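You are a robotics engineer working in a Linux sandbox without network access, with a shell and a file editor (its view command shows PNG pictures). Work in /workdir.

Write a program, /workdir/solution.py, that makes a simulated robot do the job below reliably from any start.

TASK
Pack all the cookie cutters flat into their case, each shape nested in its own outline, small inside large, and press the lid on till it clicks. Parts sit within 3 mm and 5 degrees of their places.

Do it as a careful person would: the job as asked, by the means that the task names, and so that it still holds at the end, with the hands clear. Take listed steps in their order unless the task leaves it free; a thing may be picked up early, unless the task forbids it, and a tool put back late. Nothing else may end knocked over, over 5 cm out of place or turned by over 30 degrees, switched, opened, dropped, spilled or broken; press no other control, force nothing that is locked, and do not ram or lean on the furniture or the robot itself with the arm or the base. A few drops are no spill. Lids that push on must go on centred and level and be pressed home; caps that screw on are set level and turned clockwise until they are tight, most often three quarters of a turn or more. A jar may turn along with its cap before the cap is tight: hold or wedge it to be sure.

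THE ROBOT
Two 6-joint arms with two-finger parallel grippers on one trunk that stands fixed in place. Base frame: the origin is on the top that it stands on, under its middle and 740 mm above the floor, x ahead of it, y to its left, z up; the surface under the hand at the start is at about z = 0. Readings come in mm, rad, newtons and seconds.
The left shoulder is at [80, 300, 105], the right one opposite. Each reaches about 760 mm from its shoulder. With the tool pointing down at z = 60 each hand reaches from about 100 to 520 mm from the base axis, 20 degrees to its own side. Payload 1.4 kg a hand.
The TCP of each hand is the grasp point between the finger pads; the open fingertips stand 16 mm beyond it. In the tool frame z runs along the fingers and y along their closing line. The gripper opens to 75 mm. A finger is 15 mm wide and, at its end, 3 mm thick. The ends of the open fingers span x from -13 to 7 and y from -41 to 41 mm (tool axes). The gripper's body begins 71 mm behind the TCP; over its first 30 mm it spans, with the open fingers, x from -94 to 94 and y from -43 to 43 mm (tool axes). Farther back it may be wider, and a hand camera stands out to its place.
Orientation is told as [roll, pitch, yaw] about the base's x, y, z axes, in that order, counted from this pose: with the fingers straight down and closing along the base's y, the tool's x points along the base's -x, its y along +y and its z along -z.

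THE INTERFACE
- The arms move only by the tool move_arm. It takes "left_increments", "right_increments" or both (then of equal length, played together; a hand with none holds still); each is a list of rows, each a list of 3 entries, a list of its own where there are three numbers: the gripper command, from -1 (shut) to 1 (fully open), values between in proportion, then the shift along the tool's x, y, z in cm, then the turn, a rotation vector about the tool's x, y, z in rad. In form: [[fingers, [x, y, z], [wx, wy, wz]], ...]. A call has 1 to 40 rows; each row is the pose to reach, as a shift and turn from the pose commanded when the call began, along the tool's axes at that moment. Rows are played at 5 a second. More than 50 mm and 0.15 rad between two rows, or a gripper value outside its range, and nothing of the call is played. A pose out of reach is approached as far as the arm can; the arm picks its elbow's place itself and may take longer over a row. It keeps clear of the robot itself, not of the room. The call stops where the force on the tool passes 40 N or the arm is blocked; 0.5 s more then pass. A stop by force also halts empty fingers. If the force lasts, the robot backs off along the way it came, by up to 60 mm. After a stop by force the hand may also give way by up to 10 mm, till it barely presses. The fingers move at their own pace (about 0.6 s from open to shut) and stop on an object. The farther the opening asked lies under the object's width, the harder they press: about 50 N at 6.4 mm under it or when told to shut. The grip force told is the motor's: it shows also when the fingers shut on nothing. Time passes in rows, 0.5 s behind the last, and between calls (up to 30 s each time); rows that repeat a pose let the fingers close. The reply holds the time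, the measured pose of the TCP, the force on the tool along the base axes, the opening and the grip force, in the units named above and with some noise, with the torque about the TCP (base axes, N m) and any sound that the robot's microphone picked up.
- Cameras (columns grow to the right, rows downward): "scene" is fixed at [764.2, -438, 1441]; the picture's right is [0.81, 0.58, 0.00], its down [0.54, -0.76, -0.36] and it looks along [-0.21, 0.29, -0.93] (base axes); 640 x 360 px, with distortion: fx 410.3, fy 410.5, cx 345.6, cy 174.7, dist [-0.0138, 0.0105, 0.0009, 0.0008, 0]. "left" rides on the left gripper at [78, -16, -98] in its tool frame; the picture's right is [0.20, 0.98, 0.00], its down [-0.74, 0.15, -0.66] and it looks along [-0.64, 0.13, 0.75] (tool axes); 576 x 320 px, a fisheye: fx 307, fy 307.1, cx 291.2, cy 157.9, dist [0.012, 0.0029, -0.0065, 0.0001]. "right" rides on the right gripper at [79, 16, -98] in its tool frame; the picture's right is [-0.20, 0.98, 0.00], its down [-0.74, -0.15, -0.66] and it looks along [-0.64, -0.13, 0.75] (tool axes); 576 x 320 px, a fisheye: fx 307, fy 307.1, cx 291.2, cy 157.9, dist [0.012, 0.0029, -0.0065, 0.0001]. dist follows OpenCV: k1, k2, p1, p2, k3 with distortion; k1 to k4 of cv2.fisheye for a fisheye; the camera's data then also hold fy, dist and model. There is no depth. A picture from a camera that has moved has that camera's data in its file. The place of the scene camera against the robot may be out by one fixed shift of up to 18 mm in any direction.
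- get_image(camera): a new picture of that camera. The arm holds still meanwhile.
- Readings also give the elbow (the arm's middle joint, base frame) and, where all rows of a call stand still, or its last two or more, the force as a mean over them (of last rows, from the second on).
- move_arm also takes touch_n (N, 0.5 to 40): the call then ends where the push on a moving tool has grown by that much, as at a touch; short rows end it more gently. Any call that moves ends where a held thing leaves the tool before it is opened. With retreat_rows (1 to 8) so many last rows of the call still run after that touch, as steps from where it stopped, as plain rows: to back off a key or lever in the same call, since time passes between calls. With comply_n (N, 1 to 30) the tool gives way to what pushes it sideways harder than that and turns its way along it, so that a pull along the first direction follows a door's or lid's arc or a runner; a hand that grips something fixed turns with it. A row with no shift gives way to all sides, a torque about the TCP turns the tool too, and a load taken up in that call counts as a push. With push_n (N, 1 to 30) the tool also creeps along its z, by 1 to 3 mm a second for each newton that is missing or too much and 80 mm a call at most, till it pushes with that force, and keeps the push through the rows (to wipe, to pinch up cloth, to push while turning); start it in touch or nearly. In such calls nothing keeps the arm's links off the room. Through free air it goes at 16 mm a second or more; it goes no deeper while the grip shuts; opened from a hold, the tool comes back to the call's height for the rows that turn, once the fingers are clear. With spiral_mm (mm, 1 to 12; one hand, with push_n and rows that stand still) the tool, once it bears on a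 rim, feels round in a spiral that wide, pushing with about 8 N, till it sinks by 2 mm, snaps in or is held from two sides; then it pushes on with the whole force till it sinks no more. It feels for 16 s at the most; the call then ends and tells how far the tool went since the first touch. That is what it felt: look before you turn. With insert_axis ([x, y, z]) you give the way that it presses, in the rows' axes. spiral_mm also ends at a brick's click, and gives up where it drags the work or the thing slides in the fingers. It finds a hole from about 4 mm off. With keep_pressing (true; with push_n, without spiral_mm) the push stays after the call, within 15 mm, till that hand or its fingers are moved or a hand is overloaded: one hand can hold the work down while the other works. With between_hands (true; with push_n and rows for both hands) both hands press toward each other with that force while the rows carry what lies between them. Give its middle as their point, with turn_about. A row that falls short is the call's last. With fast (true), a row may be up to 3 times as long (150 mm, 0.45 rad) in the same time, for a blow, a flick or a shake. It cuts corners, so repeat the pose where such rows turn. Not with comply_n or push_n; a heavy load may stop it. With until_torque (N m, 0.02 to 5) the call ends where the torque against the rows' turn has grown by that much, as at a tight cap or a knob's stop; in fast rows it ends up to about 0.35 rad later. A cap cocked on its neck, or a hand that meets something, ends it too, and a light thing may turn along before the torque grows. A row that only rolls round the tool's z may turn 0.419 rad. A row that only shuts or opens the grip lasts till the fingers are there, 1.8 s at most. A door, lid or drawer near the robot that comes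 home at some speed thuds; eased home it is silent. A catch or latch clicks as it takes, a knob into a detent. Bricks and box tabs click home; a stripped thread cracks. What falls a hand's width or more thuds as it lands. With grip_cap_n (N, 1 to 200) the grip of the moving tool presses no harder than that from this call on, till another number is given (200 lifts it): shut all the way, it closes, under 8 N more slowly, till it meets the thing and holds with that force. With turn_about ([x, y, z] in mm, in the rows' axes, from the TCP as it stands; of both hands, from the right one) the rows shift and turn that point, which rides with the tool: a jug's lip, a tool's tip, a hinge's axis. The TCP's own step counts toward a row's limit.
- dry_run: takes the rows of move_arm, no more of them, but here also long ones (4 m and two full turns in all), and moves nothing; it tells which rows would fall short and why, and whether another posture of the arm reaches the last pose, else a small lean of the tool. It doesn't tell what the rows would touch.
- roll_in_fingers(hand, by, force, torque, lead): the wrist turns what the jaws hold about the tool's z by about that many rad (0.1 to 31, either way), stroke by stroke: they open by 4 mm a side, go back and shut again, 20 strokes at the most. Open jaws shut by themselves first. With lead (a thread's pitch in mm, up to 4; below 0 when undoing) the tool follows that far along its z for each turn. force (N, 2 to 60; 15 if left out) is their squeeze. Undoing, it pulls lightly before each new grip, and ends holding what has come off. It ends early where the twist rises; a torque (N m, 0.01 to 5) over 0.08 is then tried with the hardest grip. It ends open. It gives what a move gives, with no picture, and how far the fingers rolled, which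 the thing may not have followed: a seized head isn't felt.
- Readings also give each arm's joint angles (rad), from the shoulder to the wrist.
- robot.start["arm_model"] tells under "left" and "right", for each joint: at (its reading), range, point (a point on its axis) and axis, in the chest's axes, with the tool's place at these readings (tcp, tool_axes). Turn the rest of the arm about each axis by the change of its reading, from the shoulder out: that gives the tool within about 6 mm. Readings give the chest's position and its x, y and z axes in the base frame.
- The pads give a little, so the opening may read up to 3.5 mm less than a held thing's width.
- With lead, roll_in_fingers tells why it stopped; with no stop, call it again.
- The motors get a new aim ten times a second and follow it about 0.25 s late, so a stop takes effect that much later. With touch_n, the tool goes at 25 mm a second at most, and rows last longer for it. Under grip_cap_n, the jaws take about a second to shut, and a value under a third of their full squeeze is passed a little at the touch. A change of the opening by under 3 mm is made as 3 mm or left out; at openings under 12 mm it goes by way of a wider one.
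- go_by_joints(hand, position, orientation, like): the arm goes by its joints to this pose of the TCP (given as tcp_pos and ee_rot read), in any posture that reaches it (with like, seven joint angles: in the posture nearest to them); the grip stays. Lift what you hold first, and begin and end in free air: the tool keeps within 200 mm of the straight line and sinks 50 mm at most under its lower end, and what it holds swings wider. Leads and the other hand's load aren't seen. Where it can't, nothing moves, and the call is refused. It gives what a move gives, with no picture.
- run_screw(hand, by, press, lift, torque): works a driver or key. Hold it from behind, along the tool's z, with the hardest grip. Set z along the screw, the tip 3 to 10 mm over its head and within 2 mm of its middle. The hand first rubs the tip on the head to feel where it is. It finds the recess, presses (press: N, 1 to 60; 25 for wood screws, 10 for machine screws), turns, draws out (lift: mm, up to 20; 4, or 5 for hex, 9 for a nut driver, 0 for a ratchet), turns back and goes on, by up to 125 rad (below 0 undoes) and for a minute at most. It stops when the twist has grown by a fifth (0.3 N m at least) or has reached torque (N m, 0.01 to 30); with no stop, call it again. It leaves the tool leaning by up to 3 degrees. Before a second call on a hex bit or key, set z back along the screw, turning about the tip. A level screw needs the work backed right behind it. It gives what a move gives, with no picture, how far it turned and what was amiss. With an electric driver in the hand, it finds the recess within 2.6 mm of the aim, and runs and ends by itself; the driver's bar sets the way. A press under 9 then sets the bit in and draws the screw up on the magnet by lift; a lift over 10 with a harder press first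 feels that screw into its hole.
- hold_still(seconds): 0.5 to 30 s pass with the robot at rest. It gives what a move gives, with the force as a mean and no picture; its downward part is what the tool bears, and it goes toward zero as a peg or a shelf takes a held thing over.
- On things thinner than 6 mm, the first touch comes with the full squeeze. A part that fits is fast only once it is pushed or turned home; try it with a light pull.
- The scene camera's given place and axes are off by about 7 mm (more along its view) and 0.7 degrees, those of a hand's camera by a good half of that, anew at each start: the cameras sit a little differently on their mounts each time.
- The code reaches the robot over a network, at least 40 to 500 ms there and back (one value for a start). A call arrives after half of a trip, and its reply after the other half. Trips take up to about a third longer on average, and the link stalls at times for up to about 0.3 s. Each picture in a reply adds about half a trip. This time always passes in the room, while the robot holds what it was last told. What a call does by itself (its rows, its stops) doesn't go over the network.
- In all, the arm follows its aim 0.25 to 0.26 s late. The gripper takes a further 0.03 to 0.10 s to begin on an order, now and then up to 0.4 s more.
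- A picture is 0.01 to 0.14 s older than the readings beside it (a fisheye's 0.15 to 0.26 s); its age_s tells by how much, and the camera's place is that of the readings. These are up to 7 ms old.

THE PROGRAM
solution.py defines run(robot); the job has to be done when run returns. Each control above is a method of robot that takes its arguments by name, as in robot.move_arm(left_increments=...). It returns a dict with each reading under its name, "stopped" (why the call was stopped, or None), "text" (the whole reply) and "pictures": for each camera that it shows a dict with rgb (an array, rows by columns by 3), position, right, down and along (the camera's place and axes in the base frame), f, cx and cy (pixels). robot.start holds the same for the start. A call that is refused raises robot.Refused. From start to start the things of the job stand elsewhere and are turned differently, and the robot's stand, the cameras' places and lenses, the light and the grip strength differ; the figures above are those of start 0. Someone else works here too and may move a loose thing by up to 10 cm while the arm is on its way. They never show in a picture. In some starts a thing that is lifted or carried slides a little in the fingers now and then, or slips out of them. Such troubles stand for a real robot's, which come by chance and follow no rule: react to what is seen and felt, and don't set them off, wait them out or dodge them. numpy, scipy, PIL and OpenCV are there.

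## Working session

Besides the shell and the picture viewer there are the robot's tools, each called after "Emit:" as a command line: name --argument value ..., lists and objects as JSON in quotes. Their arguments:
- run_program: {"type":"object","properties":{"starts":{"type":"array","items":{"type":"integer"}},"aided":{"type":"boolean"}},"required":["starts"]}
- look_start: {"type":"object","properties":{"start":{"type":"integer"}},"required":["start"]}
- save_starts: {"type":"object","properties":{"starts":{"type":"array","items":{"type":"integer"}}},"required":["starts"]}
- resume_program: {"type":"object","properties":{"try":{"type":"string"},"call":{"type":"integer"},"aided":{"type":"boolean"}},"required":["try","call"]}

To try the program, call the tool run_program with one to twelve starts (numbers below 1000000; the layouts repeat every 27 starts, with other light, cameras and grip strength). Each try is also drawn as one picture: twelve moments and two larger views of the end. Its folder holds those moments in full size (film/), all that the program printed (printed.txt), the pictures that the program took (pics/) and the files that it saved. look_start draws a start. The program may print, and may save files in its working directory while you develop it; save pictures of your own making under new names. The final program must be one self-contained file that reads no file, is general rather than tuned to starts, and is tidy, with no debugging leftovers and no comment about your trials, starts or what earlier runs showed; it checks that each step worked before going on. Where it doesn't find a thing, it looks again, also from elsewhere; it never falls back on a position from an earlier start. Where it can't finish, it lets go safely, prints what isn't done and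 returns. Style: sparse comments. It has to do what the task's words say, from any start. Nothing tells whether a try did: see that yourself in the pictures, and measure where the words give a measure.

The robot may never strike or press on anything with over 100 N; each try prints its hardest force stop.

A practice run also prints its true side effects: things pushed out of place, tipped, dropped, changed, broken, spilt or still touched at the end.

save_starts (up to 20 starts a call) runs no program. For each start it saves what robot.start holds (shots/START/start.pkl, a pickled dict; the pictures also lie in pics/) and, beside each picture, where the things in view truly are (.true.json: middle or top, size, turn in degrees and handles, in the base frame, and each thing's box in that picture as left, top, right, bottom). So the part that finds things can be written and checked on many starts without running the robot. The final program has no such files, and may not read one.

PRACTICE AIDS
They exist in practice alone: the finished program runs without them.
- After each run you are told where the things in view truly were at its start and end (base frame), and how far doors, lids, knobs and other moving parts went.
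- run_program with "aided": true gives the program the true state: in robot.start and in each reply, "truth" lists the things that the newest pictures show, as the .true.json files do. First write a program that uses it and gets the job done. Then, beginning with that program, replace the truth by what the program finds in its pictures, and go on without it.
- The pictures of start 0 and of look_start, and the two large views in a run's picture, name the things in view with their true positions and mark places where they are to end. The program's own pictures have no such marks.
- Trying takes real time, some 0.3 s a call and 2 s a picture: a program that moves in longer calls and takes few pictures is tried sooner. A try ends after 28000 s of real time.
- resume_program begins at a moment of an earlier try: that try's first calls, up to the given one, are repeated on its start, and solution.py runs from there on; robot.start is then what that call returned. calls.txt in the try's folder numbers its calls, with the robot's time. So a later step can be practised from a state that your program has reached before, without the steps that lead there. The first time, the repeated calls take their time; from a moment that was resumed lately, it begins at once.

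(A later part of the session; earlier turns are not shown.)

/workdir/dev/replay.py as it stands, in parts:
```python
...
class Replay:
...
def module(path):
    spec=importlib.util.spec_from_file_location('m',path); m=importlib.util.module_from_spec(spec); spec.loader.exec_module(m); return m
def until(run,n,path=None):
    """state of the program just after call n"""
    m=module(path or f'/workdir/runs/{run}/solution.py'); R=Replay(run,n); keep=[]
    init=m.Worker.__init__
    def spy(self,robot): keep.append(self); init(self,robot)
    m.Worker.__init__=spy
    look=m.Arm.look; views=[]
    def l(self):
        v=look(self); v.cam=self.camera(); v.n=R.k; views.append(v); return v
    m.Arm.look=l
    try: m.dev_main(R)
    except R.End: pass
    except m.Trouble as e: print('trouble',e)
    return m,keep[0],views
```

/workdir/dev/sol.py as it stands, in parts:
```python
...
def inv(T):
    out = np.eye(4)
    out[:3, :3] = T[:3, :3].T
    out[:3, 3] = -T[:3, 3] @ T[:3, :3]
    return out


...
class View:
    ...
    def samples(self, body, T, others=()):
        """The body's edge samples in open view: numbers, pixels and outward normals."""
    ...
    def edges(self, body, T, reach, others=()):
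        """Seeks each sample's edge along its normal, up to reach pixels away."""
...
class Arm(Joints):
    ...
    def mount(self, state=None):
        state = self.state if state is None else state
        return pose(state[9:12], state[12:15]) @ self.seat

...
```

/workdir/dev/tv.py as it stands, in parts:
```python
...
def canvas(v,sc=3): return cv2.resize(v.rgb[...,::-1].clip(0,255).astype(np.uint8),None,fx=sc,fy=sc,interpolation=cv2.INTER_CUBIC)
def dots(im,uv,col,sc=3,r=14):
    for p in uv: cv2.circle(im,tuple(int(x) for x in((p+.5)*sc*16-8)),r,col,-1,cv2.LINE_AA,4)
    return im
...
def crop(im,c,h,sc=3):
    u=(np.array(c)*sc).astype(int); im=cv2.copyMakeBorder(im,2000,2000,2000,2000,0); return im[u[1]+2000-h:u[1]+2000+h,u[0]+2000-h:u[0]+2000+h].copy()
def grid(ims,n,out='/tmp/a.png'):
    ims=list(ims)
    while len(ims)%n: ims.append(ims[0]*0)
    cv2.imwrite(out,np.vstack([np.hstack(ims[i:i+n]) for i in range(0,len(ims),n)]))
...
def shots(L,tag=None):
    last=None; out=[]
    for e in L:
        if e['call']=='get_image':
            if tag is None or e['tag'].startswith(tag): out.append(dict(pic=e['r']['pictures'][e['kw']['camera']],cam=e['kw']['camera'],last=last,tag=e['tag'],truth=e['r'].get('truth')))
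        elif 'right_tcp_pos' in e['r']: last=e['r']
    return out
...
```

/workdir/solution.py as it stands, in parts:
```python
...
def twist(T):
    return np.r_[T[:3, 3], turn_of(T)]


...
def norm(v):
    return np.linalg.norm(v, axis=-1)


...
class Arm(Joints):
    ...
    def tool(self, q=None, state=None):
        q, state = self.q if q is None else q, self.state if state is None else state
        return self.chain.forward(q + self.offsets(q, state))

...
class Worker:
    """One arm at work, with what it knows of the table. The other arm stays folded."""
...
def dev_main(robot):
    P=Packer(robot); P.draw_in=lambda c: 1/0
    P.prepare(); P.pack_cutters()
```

```bash
cd /workdir && ls runs/011_start24 && head -130 runs/011_start24/log.txt | cut -c1-170
```

```text
calls.txt
film
film.png
log.pkl
log.txt
pics
printed.txt
solution.py
survey ['0', '0', '0', '0', '1', '1', '1', '1', '2', '2', '2', '2', '3'] [0. 0.]
follow [-0.  -3.3 -9.   4.5  5.4 -6.6] [ 0 -1  1 -1 -1  1]
follow [  2.  -10.4   1.   -4.3  -1.4  -8.5] [-1 -1  1 -1 -1  1]
#5 scene
survey ['0', '0', '0', '0', '1', '1', '1', '1', '2', '2', '2', '2', '3'] [0. 0.]
follow [ 1.4 -8.5  1.1 -2.1 -5.  -0.1] [ 1 -1  1  1  0 -1]
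#7 right
tips True [ 2.1 -0.4 -2.3]
case 0.86 408 [  15.5   28.4   -0.4   36.6   11.7 1538.9]
follow [-3.2  6.4 -1.8  0.2 -1.4  4.9] [ 1  1  1 -1  1 -1]
#9 right
case 0.86 390 [ 3.7  0.9 -0.  -5.3 -6.1 -2.7]
follow [-0.5 -8.1 -4.   1.4  3.5 -0.4] [-1 -1  1  1  0  1]
#12 right
case 0.83 399 [ 1.  -2.1  0.2 -8.6 -0.9  9.1]
#13 scene
survey ['0', '0', '0', '0', '1', '1', '1', '1', '2', '2', '2', '2', '3'] [-3.7 33.3]
follow [ -5.9 -10.2   2.9  -7.9   3.1   6.1] [-1  1 -1  1 -1 -1]
#15 right
spot 3 [ 449.3 -557.7] [('round', 0.97, 93), ('square', 0.36, 37), ('square', 0.2, 21), ('square', 0.22, 23), ('square', 0.31, 32), ('square', 0.3, 31)]
pick tiny round cutter [ 452.5 -565.6    0.3] cost 0.90 q [ -508.3   804.6  1096.8  1270.9    10.1 -1820.7]
follow [ -1.1 -21.8  -5.3   1.5  -0.8   5. ] [ 1 -1  1 -1  1 -1]
#17 right
again 0.09 9 [  0.3  -2.1  -0.1 -10.8 -14.3  -9.5]
again 0.05 5 [ -1.5  -6.1  -1.8 -66.3  -8.4  25. ]
TROUBLE the tiny white cutter is not where it was
#18 scene
survey ['0', '0', '0', '0', '1', '1', '1', '1', '2', '2', '2', '2', '3', '2'] [-2.1 29.4]
follow [ 0.4  8.2  2.1 -2.2 -2.6 -5.4] [-1 -1  1 -1 -1  1]
#20 right
spot 3 [ 452.5 -565.6] [('heart', 0.43, 33), ('heart', 0.4, 31), ('heart', 0.55, 42), ('heart', 0.47, 36), ('heart', 0.31, 24), ('heart', 0.48, 32)]
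follow [  4.3 -10.2   7.9  -5.1   4.3   5.2] [-1  1 -1  1 -1 -1]
#22 right
spot 3 [ 452.5 -565.6] [('round', 0.97, 90), ('heart', 0.49, 38), ('heart', 0.4, 31), ('heart', 0.47, 36), ('heart', 0.38, 29)]
pick tiny round cutter [ 506.3 -589.2    0.3] cost 2.97 q [-575.2 1035.3  667.1 1172.3   -0.5  -24.9]
follow [  0.4 -29.9  20.5  -7.7  -1.3  -4.5] [ 1 -1  1 -1  1  1]
#24 right
again 0.99 95 [-1.   1.  -0.2  2.   8.2  9.8]
follow [-0.3 -7.9 -5.1 11.5  1.1 -2.4] [ 0 -1  1 -1  0 -1]
#26 right
again 0.97 87 [ 0.2  0.7  0.4 -0.3  1.7 20. ]
at grasp [ -1.4  -0.5   4.7  -2.   -0.3 -18.4]
nudge [  0.    0.   16.9 -16.3 -12.8   0. ] [ -0.7  -1.   27.1 -26.4 -13.7   1.7]
nudge [ 0.   0.  -5.4  5.9  0.   0. ] [  0.8  -0.4 -10.9  12.2  -0.1   0.3]
nudge [ 0.   0.   4.9 -6.7  0.  -5. ] [-0.6  0.4 13.5 -9.  -1.5 -0.3]
nudge [ 0.   0.  -7.6  0.   0.  -9.7] [ -0.2  -2.7   4.   -3.4   0.1 -10.2]
take tiny round cutter 39.22 38.00
follow [-3.4 34.6 -5.2  0.3 -6.  -6.3] [ 1  1  1 -1  1  1]
#33 right
held 0.79 49 [  1.   -1.1   2.6 -16.1   5.5 -31.2]
case 0.76 321 [-2.9 -3.6  0.  -2.3 -1.6  5.4]
line up 8.50 [ -1.1  -6.3  21.3 -44.2  22.3  -0. ] 17.68
follow [ 1.3  7.6 -5.7  3.3 -1.4  7. ] [ 1 -1  1 -1  0  1]
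nudge [ 0.  23.5  0.  -3.2  4.4  0. ] [-0.3 33.3  4.3 -3.3  4.   0.4]
nudge [  0.   21.2   0.  -12.6   0.    9.7] [ -0.7  26.8  -1.2 -12.5  -0.3   6.1]
nudge [ 0.  11.7  0.  -5.5  0.   0. ] [ 0.4 17.1 -0.8 -0.7 -0.1 -0.4]
nudge [ 0.   0.   0.  -5.6  0.   0. ] [-0.1  0.2 -0.  -4.4  0.1  0.2]
nudge [  0.    0.    0.   -2.2   0.  -11.2] [ 0.6  0.2 -0.1 -0.1  0.4 -8.9]
nudge [ 0.   0.   0.  -1.6  0.   0. ] [-0.2 -0.1  0.1  0.1  0.1 -0.1]
nudge [ 0.   0.   0.  -1.9  0.   0. ] [-0.4 -0.2  0.1 -2.7 -0.6  0.1]
#42 right
held 0.66 42 [ 0.6 -0.3 -0.4 -0.4 -6.3 -4. ]
case 0.73 286 [ -0.1  -0.6  -0.3  -0.5   0.4 -10.5]
line up 8.50 [  0.2  -0.2  -0.6 -56.6  18.5  -0. ] 1.83
nudge [ 0.   0.   0.   0.   0.  10.6] [-0.4  0.3 -0.1  0.8  0.2  9.9]
#44 right
held 0.61 39 [ 0.2 -0.1 -0.2 -0.4 -1.3  5. ]
case 0.73 288 [-0.1  0.4 -0.1  1.5 -2.   1.9]
line up 8.50 [  0.7   0.1  -0.8 -54.2  15.5   0. ] 2.07
nudge [  0.    0.    0.    0.   -9.4 -11.1] [ -0.3  -0.1   0.1  -1.1  -9.5 -11.6]
#46 right
held 0.59 38 [-0.6  0.3  0.4  0.6  4.1  0.1]
case 0.72 286 [-1.1  0.6 -0.1  4.   5.9 -5.7]
line up 8.50 [ -2.    0.7  -0.5 -52.7  30.7  -0. ] 4.18
nudge [ 0.   0.   0.   0.  17.  11.7] [ 0.2 -0.6  0.   0.5 17.8 10.3]
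#48 right
held 0.67 43 [ 0.4 -0.3 -0.3 -0.9 -2.5 -9.3]
case 0.73 288 [ 0.3 -0.1  0.  -0.7 -2.2  2. ]
line up 8.50 [  2.1  -0.6  -0.6 -58.6   9.4  -0. ] 4.30
nudge [  0.    0.    0.    0.  -17.4 -10. ] [  0.6   0.5   0.1   0.6 -20.6  -7.1]
nudge [0.  0.  0.  0.  9.5 0. ] [ 2.1  0.  -0.5 -0.2  9.9  0.6]
nudge [ 0.   0.   0.   0.   1.7 -5.1] [-1.   0.2 -0.1  0.2 -0.3 -2.2]
nudge [ 0.  0.  0.  0.  2. -3.] [-0.2 -0.2 -0.1 -0.5  0.2 -5.4]
#53 right
held 0.60 38 [-0.   0.1  0.  -0.6 -0.2 -4.2]
case 0.73 286 [ 0.2 -0.8 -0.1 -1.4  0.2 -3.7]
line up 8.50 [ -0.4  -0.2  -0.7 -58.2  21.7  -0. ] 2.02
nudge [ 0.   0.   0.   0.   0.  14.7] [-1.1 -0.1  0.1  0.3 -0.3 14.4]
#55 right
held 0.63 40 [-0.   0.   0.   0.8 -0.2 -5.2]
case 0.73 287 [ 0.2 -0.1  0.   0.  -1.3  3.2]
line up 8.50 [ -0.2   0.4  -0.7 -54.1  18.9  -0. ] 1.85
nudge [ 0.  22.6  0.  -5.6  0.  11.9] [-0.4 22.6  0.2 -7.8  0.2 10. ]
#57 right
held 0.66 41 [-0.5  0.4  0.3  2.7  3.   2. ]
case 0.73 283 [ 0.6  0.4  0.2  1.7 -1.4  3. ]
passed 5.00 [  0.1   1.    1.6 -65.   23.9  -2. ]
follow [  0.    3.1 -10.8   8.1   0.    0. ] [ 0 -1 -1  1  0  0]
#60 right
case 0.75 341 [-0.2 -0.4  0.  -1.8 -0.7  2.5]
CHECK tiny round cutter 0.69 [  -0.9   -2.1   -0.8   -2.8   13.5 2828.6] 0.79
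TROUBLE the tiny round cutter is not on its seat
follow [ 0.   1.9 -5.   5.4  0.   0.2] [ 0 -1 -1  1  0  0]
#62 scene
survey ['0', '0', '0', '0', '1', '1', '1', '1', '2', '2', '2', '2', '2', '3ro'] [-2.1 29.4]
pick tiny round cutter [ 341.2 -295.4    7.2] cost 1.10 q [ 101.6  223.8 1954.   994.7    9.8 -606.6]
follow [-1.6  8.7 -4.4 -2.9 -3.5  2.7] [ 1  1 -1 -1 -1 -1]
#64 right
again 0.80 79 [ -1.1   1.3  -0.7 -10.5  -0.2  63.7]
follow [-1.1  6.1 -0.4  0.9 -0.8 -2.5] [ 1  1  1 -1  1 -1]
#66 right
again 0.79 77 [-0.4 -0.6  0.2 -1.9  4.5 66.4]
at grasp [  0.3  -0.2  -1.7  -5.7   3.6 -65. ]
nudge [ 0.  -6.   0.   0.   0.  21.6] [-0.2 -8.4  0.3 -0.2 -1.7 20.2]
take tiny round cutter 39.22 38.00
#69 right
held 0.64 50 [ 0.2  0.5 -0.9  7.4  4.8 28. ]
case 0.89 237 [  0.4  -0.1  -0.5 -10.  -10.9   5.9]
line up 8.50 [-0.   3.7 -9.8  1.8 -8.2 -0. ] 9.16
nudge [  0.  -17.6   0.   19.8  10.4   4.9] [ -0.3 -18.2   0.6  26.3  12.5   5.9]
nudge [  0.  -14.7   0.    0.   -9.4 -14.2] [  1.7 -19.1   0.1  -0.1  -8.3 -12.9]
nudge [ 0.   0.   0.   0.   0.  11.7] [-0.  -0.   0.1  0.2 -0.2 13.4]
#73 right
held 0.66 50 [ 0.  -0.7  0.5 -8.6 -0.5  2.4]
case 0.91 252 [-1.2  0.  -0.3 -4.1  1.7  1.8]
line up 8.50 [ -1.3  -0.8   1.2   0.6 -15.   -0. ] 2.87
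nudge [  0.    0.    0.   -5.9  10.2 -12.2] [  0.2  -0.1   0.   -2.   11.8 -13.3]
nudge [ 0.   0.   0.  -4.3  0.  13. ] [-1.7 -0.2  0.4 -3.4 -0.2 10.8]
nudge [ 0.   0.   0.  -1.5  0.   3.2] [ 0.2  0.7 -1.5 -1.5 -0.1  3.1]
nudge [0.  4.8 0.  0.  0.  0. ] [-0.2  0.4  0.2  0.3  0.4  0.3]
```

```bash
cd /workdir/dev && cat > t15.py <<'E'
from replay import *
from tv import canvas,dots,crop,grid
import sys
ims=[]
for run,ns in (('011_start24',(33,42,60)),('011_start12',(None,))):
  for n in ns:
    if n is None: n=[k+1 for k,e in enumerate(Replay(run).L) if e['call']=='get_image' and e['kw']['camera']=='right'][-1]
    m,P,V=until(run,n); v=V[-1]; im=canvas(v)
    ims.append(crop(im,(291,130),300))
    if P.held: 
        T=m.inv(P.arm.mount())@P.grasp; b=P.held.body
        dots(im,v.samples(b,T)[1],(255,255,0)); dots(im,v.edges(b,T,2)[1],(255,0,255),3,10)
    ims.append(crop(im,(291,130),300))
grid([cv2.resize(i,None,fx=.7,fy=.7,interpolation=cv2.INTER_AREA) for i in ims],4)
E
python3 t15.py 2>&1 | tail -5; grep -v -e nudge -e follow ../runs/011_start12/log.txt | head -40 | cut -c1-150
```

```text
Trying again: the tiny round cutter does not show in the fingers.
Trying again: the tiny round cutter does not show in the fingers.
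Trying again: the tiny round cutter does not show in the fingers.
Trying again: the tiny round cutter does not show in the fingers.
trouble the tiny round cutter does not show in the fingers
survey ['0', '0', '0', '0', '0', '1', '1', '1', '1', '2', '2', '2', '3'] [0. 0.]
#5 scene
survey ['0', '0', '0', '0', '0', '1', '1', '1', '1', '2', '2', '2', '3'] [0. 0.]
#7 right
tips False [0. 0. 0.]
case 0.86 472 [    9.4    -0.1     4.6   -12.2   -33.2 -1576. ]
#9 right
tips False [-0.  -0.  -0.1]
case 0.83 408 [ 4.3  4.1 -1.8 10.1 -4.1  2.3]
#11 right
tips False [-3.2  2.2  0.2]
case 0.80 352 [-1.   3.4  1.   1.9  4.8  3.7]
#12 scene
survey ['0', '0', '0', '0', '0', '1', '1', '1', '1', '2', '2', '2', '3'] [-2.1 10.5]
#14 right
tips True [-4.1  1.3  2.9]
spot 3 [237.9  67.5] [('round', 0.94, 93)]
pick tiny round cutter [247.2  64.6   0. ] cost 0.90 q [1072.4  758.  1166.9 1183.4    4.3  247.5]
#16 right
again 0.98 97 [ -3.2   1.1   1.  -11.3  15.9  48.1]
#18 right
again 0.99 97 [-0.6 -0.3  0.7 -4.7 10.   1.1]
at grasp [ 3.   0.6 -0.2  3.9 -2.5 -2.4]
take tiny round cutter 39.22 38.10
#22 right
held 0.51 38 [ -1.5  -0.3   3.9  22.2 -13.7   6.2]
TROUBLE the tiny round cutter does not show in the fingers
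#24 scene
survey ['0', '0', '0', '0', '0', '1', '1', '1', '1', '2', '2', '2', '3'] [2.5 9. ]
#26 right
held 0.48 36 [ -4.2  -0.7   5.5  56.4 -16.5  36. ]
TROUBLE the tiny round cutter does not show in the fingers
#28 scene
survey ['0', '0', '0', '0', '0', '1', '1', '1', '1', '2', '2', '2', '3'] [2.5 9. ]
#30 right
held 0.51 37 [-2.7 -0.5  4.2 13.5 14.6 22.3]
TROUBLE the tiny round cutter does not show in the fingers
#32 scene
survey ['0', '0', '0', '0', '0', '1', '1', '1', '1', '2', '2', '2', '3'] [2.5 9. ]
#34 right
```

View /tmp/a.png

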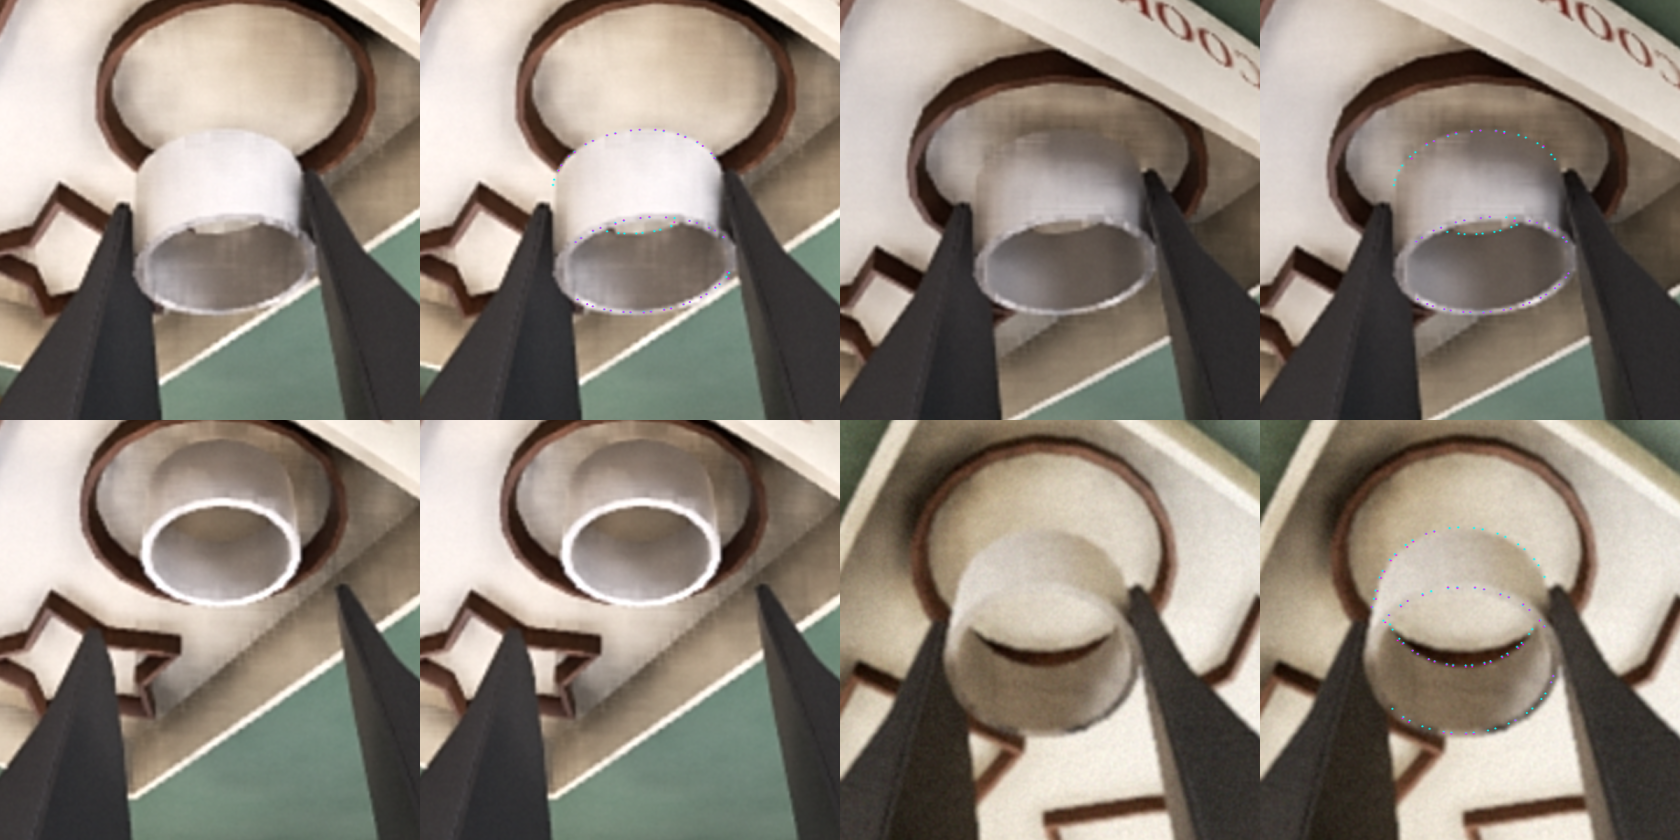

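```bash
cd /workdir && sed -n '131,400p' runs/011_start24/log.txt | grep -v -e '^#' -e survey | cut -c1-135 | tail -n +12 | head -150
```

```text
line up 8.50 [ -0.1   0.1  -0.5  -0.3 -20.3   0. ] 0.72
nudge [  0.   22.8   0.   -6.9   0.  -10.1] [ -0.5  26.2   0.1  -9.2   0.4 -12.1]
held 0.74 58 [-0.1  0.3 -0.4  0.2  2.5 17. ]
case 0.89 241 [ 0.5  0.3  0.3 -0.4 -0.9 -4.7]
passed 5.00 [  0.6   0.6   0.7 -16.5 -14.2 -17. ]
follow [ 0.   1.9 -3.  -2.1  0.  -0. ] [ 0 -1 -1  1  0  0]
case 0.89 272 [-0.6 -0.9 -0.2 -1.   3.  -4.1]
CHECK tiny round cutter 0.79 [  -0.8   -0.7   -0.9   11.7   -6.6 2907.3] 0.47
  inner [np.float64(0.35)]
follow [ 0.1  3.6 -3.2  2.9 -6.7 -6.4] [ 1 -1  1  1 -1  1]
spot 2 [ 234.9 -111.6] [('star', 0.97, 94), ('star', 0.97, 94), ('star', 0.97, 94)]
pick small star cutter [ 244.9 -121.2   -0.5] cost 0.91 q [ 738.8  184.6 2039.   956.     9.2  133.7]
follow [ 2.   8.5  2.8 -4.6  0.9  5.9] [-1  1  1 -1  1  1]
again 0.97 96 [-2.5  2.1  0.5 10.8 17.6  5.7]
follow [ 2.4 -0.6  1.  -0.9  1.4  1.6] [ 1  1  1 -1 -1  0]
again 0.94 91 [ 0.7 -1.7  0.7  2.  14.  -2.9]
at grasp [-1.   2.  -0.7 -1.3 -2.6  3.6]
nudge [-12.3   0.    0.    5.    0.  -12. ] [-12.1  -0.1  -0.6   2.9   0.6 -14. ]
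take small star cutter 34.02 33.80
follow [ 7.1  9.4 -4.1  3.8  0.1  8. ] [-1  1  1 -1 -1  1]
held 0.94 73 [ -1.7  -1.7   0.1   2.2  11.  -91.7]
case 0.86 248 [-2.3  2.7 -0.8 12.   8.5 -1.6]
line up 8.50 [ -4.4  -5.3  25.7 -17.   13.2 -90.9] 20.82
follow [ 4.9  7.3 -1.6 -2.3 -1.7 -2.2] [-1  1 -1 -1  1 -1]
nudge [ 0.  27.8  0.  -3.9  6.5 14.8] [ 2.8 35.   0.  -1.5  6.7 16.7]
nudge [  0.   26.1   0.  -10.5   0.    5.1] [ -0.2  26.5  -0.4 -12.6  -0.9   7.2]
nudge [  0.   26.2   0.   -6.4   0.  -12.1] [ -0.4  29.5  -1.   -3.4  -0.  -10. ]
nudge [ 0.  19.9  0.  -9.1  0.   0. ] [ -1.9  15.5  -0.1 -12.1  -0.    0.1]
nudge [ 0.   8.1  0.   0.   0.  -8.3] [-1.1 13.6 -0.3  0.3 -0.3 -8.6]
nudge [ 0.  -3.7  0.   0.   0.   0. ] [ 0.4 -3.2 -0.1 -0.2  0.   1.4]
held 0.94 73 [-0.2 -0.1  0.3 -0.3  0.7  0.1]
case 0.76 208 [ 0.5 -0.9  0.2  4.  -0.8 -5.9]
line up 8.50 [  0.5   1.3   0.7 -64.8 -56.9   7.6] 3.55
follow [ 0.7 -6.9 -0.5 -0.7 -0.5  2. ] [ 0 -1  1 -1 -1  1]
nudge [ 0.  10.6  0.   0.   0.   0. ] [ 1.7  8.9 -0.8  0.4  1.2 -0. ]
nudge [  0.    0.    0.    0.    0.  -15.6] [ -1.5  -0.5   0.2   0.4  -0.7 -14.3]
held 0.96 75 [ 0.  -0.  -0.  -0.5  0.5 -1.3]
case 0.76 212 [-1.6  0.2 -0.3  5.3  5.7 -4.7]
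line up 8.50 [-0.4 -1.8  0.6 -6.8  0.8  5.7] 3.48
nudge [ 0.   0.   0.  -4.1 13.6 14.4] [ 1.3  0.5 -0.1 -3.3 14.6 14.4]
held 0.97 76 [ 0.   0.  -0.1 -0.4 -0.1 -0.4]
case 0.76 208 [ 0.2 -0.6  0.3 -0.3  1.3  2.4]
line up 8.50 [ 1.   0.9 -0.1  3.  -8.2 -7.4] 2.47
nudge [  0.    0.    0.    0.  -13.5 -10.6] [ -0.    0.3  -0.1  -0.2 -14.1 -10.5]
held 0.97 76 [-0.   0.   0.   0.9  1.   0.4]
case 0.77 215 [-0.8  0.5 -0.4  5.2  2.6 -3.5]
line up 8.50 [-0.9 -0.9  0.6 -3.6  2.9  1.6] 2.45
nudge [ 0.   0.   0.   0.  13.5 10.6] [-1.4 -0.1 -0.2  0.5 15.6 13.8]
held 0.97 76 [ 0.  -0.   0.  -1.1 -0.5 -0.7]
case 0.77 211 [ 0.3 -0.6  0.4 -2.1  0.4  4.1]
line up 8.50 [  1.2   1.3  -0.1   4.5  -9.9 -12.6] 3.24
nudge [  0.    0.    0.    0.  -15.4 -15. ] [ -0.1   0.2   0.3  -0.6 -14.2 -16.3]
held 0.97 76 [-0.   0.  -0.   0.7  0.   0.9]
case 0.76 213 [-0.7  0.6 -0.6  5.7  2.  -3.9]
line up 8.50 [-0.7 -0.9  0.5 -3.5  2.2  4.8] 2.19
nudge [ 0.   0.   0.   0.  12.7 13. ] [ 0.1 -0.6 -0.2  0.7 11.9 10.8]
held 0.97 76 [-0.  -0.   0.  -0.1 -0.1 -1.2]
case 0.77 210 [ 0.4 -0.5  0.4 -2.1  0.6  4.1]
line up 8.50 [ 0.9  0.8  0.   3.2 -7.6 -7.6] 2.25
nudge [  0.   32.    0.   -9.1 -12.6   9. ] [  1.9  32.4  -0.8  -9.6 -11.8   8.9]
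held 0.90 70 [-0.1 -0.1  0.2 -0.1  1.8  2.2]
case 0.76 208 [ 0.4  1.  -0.3  5.6 -0.2  2.3]
passed 5.00 [ -1.3  -0.1   2.6 -19.7 -10.5 -15.2]
follow [ 0.  -4.  -2.9  3.3  0.   1.4] [ 0 -1 -1  1  0  0]
case 0.80 242 [-0.9  0.5 -0.2  0.5  5.3  2.2]
CHECK small star cutter 0.96 [   0.6   -0.3   -1.3   -4.3    4.9 1246.7] 0.49
  inner [np.float64(0.21)]
follow [  2.  -10.1   8.1  -5.5  -1.3   3.9] [-1  1 -1  1 -1 -1]
spot 2 [ 434.5 -481.6] [('square', 0.88, 122), ('square', 0.88, 122), ('square', 0.88, 122), ('heart', 0.51, 54), ('heart', 0.65, 64)]
pick small square cutter [ 437.6 -481.6    0. ] cost 0.90 q [ -357.2   673.9  1323.   1178.8    18.4 -1181. ]
follow [-1.3 -1.5  1.8  2.4 -0.9 -2.5] [ 1  1  1 -1  1 -1]
again 0.99 133 [ 0.9  2.  -0.7  7.5  1.8  1.7]
follow [-0.8 -2.6  2.1 -1.9 -0.3  2.9] [ 1  1  1 -1  0  1]
again 1.00 130 [-0.5 -0.1  0.1 -1.5  3.7  7.4]
at grasp [  0.2   0.    0.4  -2.   -1.9 -11. ]
take small square cutter 37.00 36.40
follow [-5.  22.7 -4.4  3.  -5.6 -6.1] [ 1  1  1 -1  0  1]
held 0.93 91 [-0.2 -0.2 -0.2 -0.6 -1.  15.1]
case 0.76 299 [  1.   -1.2   1.2 -13.4  -4.7   8.7]
line up 8.50 [  0.6  -1.4  20.9 -27.8  11.9   7.4] 13.36
nudge [ 0.  27.1  0.  -8.  -5.1 11.6] [-0.1 28.  -0.7 -9.6 -2.  15.7]
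nudge [  0.   26.6   0.   -5.8  -3.5 -11.2] [ 0.1 24.5 -0.8 -2.7 -2.  -9.3]
nudge [ 0.  24.3  0.  -8.2  0.  11.1] [-1.9 22.4 -0.7 -9.4  0.3  9.2]
nudge [  0.   17.9   0.   -4.6  -2.6 -13.7] [  0.6  19.7  -0.4  -5.6  -2.8 -12.7]
nudge [ 0.   0.   0.   0.   0.  -4.7] [ 0.5  0.1  0.   0.2  0.1 -1.1]
nudge [ 0.   0.   0.   0.   0.  -3.4] [-0.5 -0.1 -0.1  0.  -0.1 -5.9]
held 0.95 93 [-0.2  0.   0.2  3.2  4.1  0. ]
case 0.70 256 [ 1.1  0.3  0.1 -4.3 -6.  -8.1]
line up 8.50 [  0.4   0.    1.5 -69.   57.4  14.4] 2.91
follow [-3.   0.1 -0.6  0.1 -2.1  2.8] [ 1 -1  1 -1  1  1]
nudge [0.  5.3 0.  0.  0.  0. ] [-1.5  2.8 -0.5  2.1 -0.3 -0.2]
held 0.94 84 [ 0.  -0.1 -0.1 -2.3 -0.  -1.5]
case 0.73 264 [ 0.6 -1.5 -0.2 -9.  -6.2  2.6]
line up 8.50 [  0.7  -1.2   1.1  -8.3   0.5 -14.5] 2.66
nudge [  0.    0.    0.   -4.8 -13.5 -13.8] [ -1.9   0.2   0.5  -6.4 -18.6 -15.1]
nudge [ 0.   0.   0.   0.  10.7 -4.6] [ 3.1 -0.3 -0.3  0.3  8.8 -3.2]
nudge [0.  3.1 0.  0.  2.1 0. ] [-1.1  6.   0.5 -0.1  0.1 -0.7]
nudge [ 0.   0.   0.  -3.2  0.  -6.5] [-0.4  1.8 -1.6  0.2  0.  -6.4]
held 0.95 92 [-0.   0.   0.   3.  -0.5  1.4]
case 0.72 262 [ 0.9 -0.7 -0.3 -6.4 -5.7 -5.6]
line up 8.50 [-0.3 -0.3  0.  -1.4  8.9 12.8] 1.00
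nudge [ 0.  29.7  0.  -9.2  2.6 25.7] [  0.1  31.2  -0.1 -10.1   1.4  25.2]
held 0.94 92 [ 0.  -0.1 -0.1 -3.9  1.8 -0.9]
case 0.71 251 [ 0.5 -0.3  0.1 -4.9 -3.8  2.3]
passed 5.00 [ -0.1   0.6   1.5 -19.4  21.3 -12.1]
follow [-0.  -3.9 -2.3  2.2  0.  -0. ] [ 0 -1 -1  1  0  0]
case 0.80 329 [  0.   -1.1   0.1 -11.7  -4.6   2.8]
CHECK small square cutter 0.99 [  -0.4   -1.1   -1.2    0.5   -2.6 3131.5] 0.54
  inner [np.float64(0.37)]
follow [ 5.6 -3.  -3.  -6.3 -7.   1.7] [ 1  1 -1 -1 -1 -1]
spot 2 [346.   43.4] [('heart', 0.98, 99), ('heart', 0.98, 99), ('heart', 0.38, 38), ('heart', 0.97, 98), ('heart', 0.41, 41), ('heart'
pick small heart cutter [352.8  31.5   0.1] cost 0.98 q [  928.1   788.1  1121.2  1265.4     4.9 -1249.7]
follow [ -1.8 -23.3  -5.5  -2.4   0.    3.6] [ 1 -1  1 -1  1 -1]
again 0.93 94 [-3.4 -0.5 -0.4 -0.6  0.7 10.9]
follow [-1.4 -5.6  6.2 -2.3  0.8 -7. ] [ 1  1  1 -1  0 -1]
again 0.86 82 [-0.7 -0.4  0.8  0.1 -2.6  0.8]
at grasp [ 1.2 -0.4  0.1  0.8 -0.7  4.7]
take small heart cutter 37.76 37.00
dry run refused
aside [266.2  19.3] 1
follow [-1.  29.5  1.5  4.6  0.2 -1.3] [ 1  1  1 -1  0  1]
held 0.90 63 [-0.7  0.9  2.1  7.9  0.6  6.8]
follow [-0.1 -4.7  1.2  6.8 -0.7  4.3] [ 0  1  1 -1  1  1]
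follow [ 0.   8.  -3.   2.8  0.   0. ] [ 0 -1 -1  1  0  0]
pick small heart cutter [265.2  17.8   0. ] cost 0.98 q [ 1094.5   521.   1563.1  1093.9     4.7 -1229.3]
follow [-1.2 14.2 -2.3 -1.1 -4.5 -4.4] [ 0  1  1 -1 -1 -1]
Traceback (most recent call last):
  File "solution.py", line 1560, in run
    try: dev_main(Spy(robot))
         ~~~~~~~~^^^^^^^^^^^^
  File "solution.py", line 1569, in dev_main
    P.prepare(); P.pack_cutters()
                 ~~~~~~~~~~~~~~^^
  File "solution.py", line 1531, in pack_cutters
    self.pack_one(level)
    ~~~~~~~~~~~~~^^^^^^^
  File "solution.py", line 1508, in pack_one
    self.pick(cutter, ways)
    ~~~~~~~~~^^^^^^^^^^^^^^
  File "solution.py", line 1314, in pick
    self.see_again(cutter)
    ~~~~~~~~~~~~~~^^^^^^^^
  File "solution.py", line 1257, in see_again
    view, back = self.look(), inv(self.arm.camera())
                 ~~~~~~~~~^^
  File "solution.py", line 1187, in look
    view = self.arm.look()
  File "solution.py", line 662, in look
    view = View(self.robot.get_image(camera=self.side)['pictures'][self.side])
                ~~~~~~~~~~~~~~~~~~~~^^^^^^^^^^^^^^^^^^
```

```bash
cd /workdir/dev && cat > t16.py <<'E'
from replay import *
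import sys
np.set_printoptions(precision=1,suppress=True,linewidth=200)
run=sys.argv[1]
for e in Replay(run).L:
    if e['call']=='dry_run': print(e['r']['text'][:260])
m=module(f'/workdir/runs/{run}/solution.py'); rec=[]
sc=m.Worker.see_case
def spy(self,view,*a,**k):
    r=sc(self,view,*a,**k)
    if r is not None: rec.append((R.k,self.arm.motor.copy(),r,self.held is not None)); keep[:]=[self]
    return r
m.Worker.see_case=spy; keep=[]; R=Replay(run)
try: m.dev_main(R)
except BaseException as e: print(repr(e))
a=keep[0].arm; C=keep[0].table.case
W=np.array([1/.15,1/.15,1/.25,1/.002,1/.002,1/.001])
for (k0,q0,f0,h0),(k1,q1,f1,h1) in zip(rec,rec[1:]):
    if np.abs(q1-q0).max()>.06: print('--- q',q1*1000); continue
    # joint change that explains the change in the case's pose; J2, J3 as read
    cam=lambda q:a.tool(q)@a.mount(); Cw=cam(q0)@f0; P=m.inv(Cw)@a.tool(q0); P[:3,:3]=np.eye(3); P[2,3]=8
    res=lambda q:m.twist(m.inv(Cw@P)@cam(q)@f1@P)*W
    J=np.array([res(q1+1e-5*e)-res(q1) for e in np.eye(6)]).T/1e-5
    d=-np.linalg.solve(J.T@J+np.diag(1/np.array([.006,.0003,.0003,.002,.006,.006])**2),J.T@res(q1))
    print(k1,'motor',((q1-q0)*1000)[[0,3,4,5]],'extra',(d*1000)[[0,3,4,5]],'left',round(m.norm(res(q1+d)),1))
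E
python3 t16.py 011_start24
```

```text
every row is in reach
right hand would fall short: row 24, 25, 26, 27, 28 (row 24: joint 6 at its end (1 is at the shoulder); short by 5.0 mm and 2.723 rad; another posture of the arm reaches the last pose)
Trying again: the tiny white cutter is not where it was.
Trying again: the tiny round cutter is not on its seat.
End()
--- q [  113.1   -98.   2041.6  1237.     17.7 -1200.7]
--- q [-143.  -229.9 2135.6 1265.1   19.3 1181.4]
--- q [  57.7   86.  1982.9 1161.8  314.  1655.2]
--- q [  65.4  144.7 2007.  1093.2  316.2 1667.1]
44 motor [-0.4  0.8  0.2  9.9] extra [ 0.4 -0.8 -0.2  1.1] left 0.2
46 motor [ -0.3  -1.1  -9.5 -11.6] extra [ 0.3  0.9 -0.3 -0.9] left 0.1
48 motor [ 0.2  0.5 17.8 10.3] extra [-0.5 -0.5  0.3 -0.2] left 0.5
53 motor [  1.4   0.1 -10.8 -14.1] extra [-0.8  0.5 -0.4  0.5] left 0.3
55 motor [-1.1  0.3 -0.3 14.4] extra [ 1.  -0.5  0.2 -0.5] left 0.2
57 motor [-0.4 -7.8  0.2 10. ] extra [-0.4 -1.1 -0.8 -0.4] left 0.5
--- q [  66.2  134.1 1898.5 1232.1  313.6 1685.9]
--- q [ 117.   227.2 1951.7  998.4   17.3 -640.8]
73 motor [ 1.3 26.3  3.9  6.3] extra [-1.4  0.4 -1.1 -1.6] left 0.4
78 motor [-1.5 -6.7 12.   0.8] extra [ 1.5 -0.2  0.   0.7] left 0.5
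80 motor [ -0.2  -0.  -14.4   7. ] extra [-0.1  0.2  0.2 -0. ] left 0.1
83 motor [ 0.5 -0.1  7.3 -0.2] extra [-0.6  0.5 -0.   0.2] left 0.5
85 motor [ -0.5  -9.2   0.4 -12.1] extra [ 0.8 -1.5  0.4  1.2] left 0.8
--- q [ 114.6  188.4 1852.6 1141.3   26.5 -638.9]
--- q [-455.8 -166.5 2216.1 1143.     2.5 1615.4]
--- q [-463.9  -26.3 2195.5 1106.7   35.1 1509.7]
--- q [-462.8 -119.  2276.6 1033.7   22.4 1509.3]
113 motor [ 1.3 -3.3 14.6 14.4] extra [-1.7  0.3 -1.1 -1.9] left 0.2
115 motor [ -0.   -0.2 -14.1 -10.5] extra [0.4 0.1 1.  2. ] left 0.4
117 motor [-1.4  0.5 15.6 13.8] extra [ 1.2 -0.  -0.2 -0.3] left 0.4
119 motor [ -0.1  -0.6 -14.2 -16.3] extra [-0.1 -0.1 -0.7 -0.5] left 0.5
121 motor [ 0.1  0.7 11.9 10.8] extra [ 0.  -0.1  0.4  0.5] left 0.8
123 motor [  1.9  -9.6 -11.8   8.9] extra [-1.9 -1.3  0.4 -1.1] left 0.4
--- q [-459.9 -131.1 2167.9 1172.5   25.3 1531.9]
--- q [ 146.2  -29.7 2107.6 1126.9    9.6  960.2]
--- q [ 144.8   65.  2104.9 1099.6    3.2  956.1]
--- q [ 144.8  -28.7 2188.  1025.    12.   983.9]
151 motor [ -0.2  -5.9  -9.7 -25.5] extra [ 0.3  0.8  0.2 -0.3] left 0.4
153 motor [  0.1 -10.1   1.4  25.2] extra [-0.3 -0.5 -0.2 -0.5] left 1.0
--- q [ 141.6  -35.  2084.2 1155.3    2.2  982.6]
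```

```bash
cd /workdir; ls -la src dev; wc -l src/*
```

```text
dev:
total 244
drwxr-xr-x 3 agent agent  4096 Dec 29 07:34 .
drwxr-xr-x 9 agent agent  4096 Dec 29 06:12 ..
drwxr-xr-x 2 agent agent  4096 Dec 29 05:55 __pycache__
-rwxr-xr-x 1 agent agent   156 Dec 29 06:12 build.sh
-rw-r--r-- 1 agent agent  1673 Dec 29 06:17 bundle.py
-rw-r--r-- 1 agent agent  2551 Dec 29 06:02 cal_case.py
-rw-r--r-- 1 agent agent  2566 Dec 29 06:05 cal_cut.py
-rw-r--r-- 1 agent agent  6565 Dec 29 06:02 fit0.py
-rw-r--r-- 1 agent agent  5998 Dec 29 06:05 fit1.py
-rw-r--r-- 1 agent agent  1103 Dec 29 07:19 harness.py
-rw-r--r-- 1 agent agent   871 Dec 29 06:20 lay.py
-rw-r--r-- 1 agent agent  3873 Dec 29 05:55 lib0.py
-rw-r--r-- 1 agent agent   110 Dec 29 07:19 m1.py
-rw-r--r-- 1 agent agent   456 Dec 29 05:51 mont.py
-rw-r--r-- 1 agent agent  1433 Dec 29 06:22 p8.py
-rw-r--r-- 1 agent agent  1381 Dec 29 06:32 p9.py
-rw-r--r-- 1 agent agent  1511 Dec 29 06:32 probe_base.py
-rw-r--r-- 1 agent agent  1542 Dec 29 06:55 replay.py
-rw-r--r-- 1 agent agent   569 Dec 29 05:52 showlog.py
-rw-r--r-- 1 agent agent 74472 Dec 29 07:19 sol.py
-rw-r--r-- 1 agent agent  1969 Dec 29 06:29 t10.py
-rw-r--r-- 1 agent agent   464 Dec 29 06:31 t11.py
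-rw-r--r-- 1 agent agent   757 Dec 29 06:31 t12.py
-rw-r--r-- 1 agent agent  1309 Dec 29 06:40 t13.py
-rw-r--r-- 1 agent agent   604 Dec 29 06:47 t14.py
-rw-r--r-- 1 agent agent   651 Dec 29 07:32 t15.py
-rw-r--r-- 1 agent agent  1261 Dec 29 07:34 t16.py
-rw-r--r-- 1 agent agent   285 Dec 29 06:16 t2.py
-rw-r--r-- 1 agent agent  1555 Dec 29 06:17 t3.py
-rw-r--r-- 1 agent agent  1345 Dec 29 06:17 t4.py
-rw-r--r-- 1 agent agent  2285 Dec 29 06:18 t5.py
-rw-r--r-- 1 agent agent   951 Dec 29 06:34 t6.py
-rw-r--r-- 1 agent agent   599 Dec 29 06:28 t7.py
-rw-r--r-- 1 agent agent  1312 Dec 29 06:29 t8.py
-rw-r--r-- 1 agent agent  1684 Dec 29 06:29 t9.py
-rw-r--r-- 1 agent agent   797 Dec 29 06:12 t_kin.py
-rw-r--r-- 1 agent agent  1473 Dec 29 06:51 t_plan.py
-rw-r--r-- 1 agent agent  2411 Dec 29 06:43 t_top.py
-rw-r--r-- 1 agent agent  1059 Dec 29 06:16 t_vis.py
-rw-r--r-- 1 agent agent  1884 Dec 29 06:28 tv.py
-rw-r--r-- 1 agent agent  1191 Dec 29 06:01 vis0.py

src:
total 108
drwxr-xr-x 2 agent agent  4096 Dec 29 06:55 .
drwxr-xr-x 9 agent agent  4096 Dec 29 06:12 ..
-rw-r--r-- 1 agent agent  2236 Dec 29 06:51 10_head.py
-rw-r--r-- 1 agent agent   209 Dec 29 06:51 15_log.py
-rw-r--r-- 1 agent agent  5851 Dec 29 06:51 20_parts.py
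-rw-r--r-- 1 agent agent  9962 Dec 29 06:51 30_view.py
-rw-r--r-- 1 agent agent  2794 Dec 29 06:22 40_kin.py
-rw-r--r-- 1 agent agent 13378 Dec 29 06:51 50_arm.py
-rw-r--r-- 1 agent agent  5229 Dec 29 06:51 60_table.py
-rw-r--r-- 1 agent agent 12400 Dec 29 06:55 62_plan.py
-rw-r--r-- 1 agent agent 13780 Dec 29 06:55 70_hand.py
-rw-r--r-- 1 agent agent  8633 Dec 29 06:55 75_pack.py
  115 src/10_head.py
    3 src/15_log.py
  130 src/20_parts.py
  181 src/30_view.py
   59 src/40_kin.py
  261 src/50_arm.py
   99 src/60_table.py
  246 src/62_plan.py
  276 src/70_hand.py
  170 src/75_pack.py
 1540 total
```

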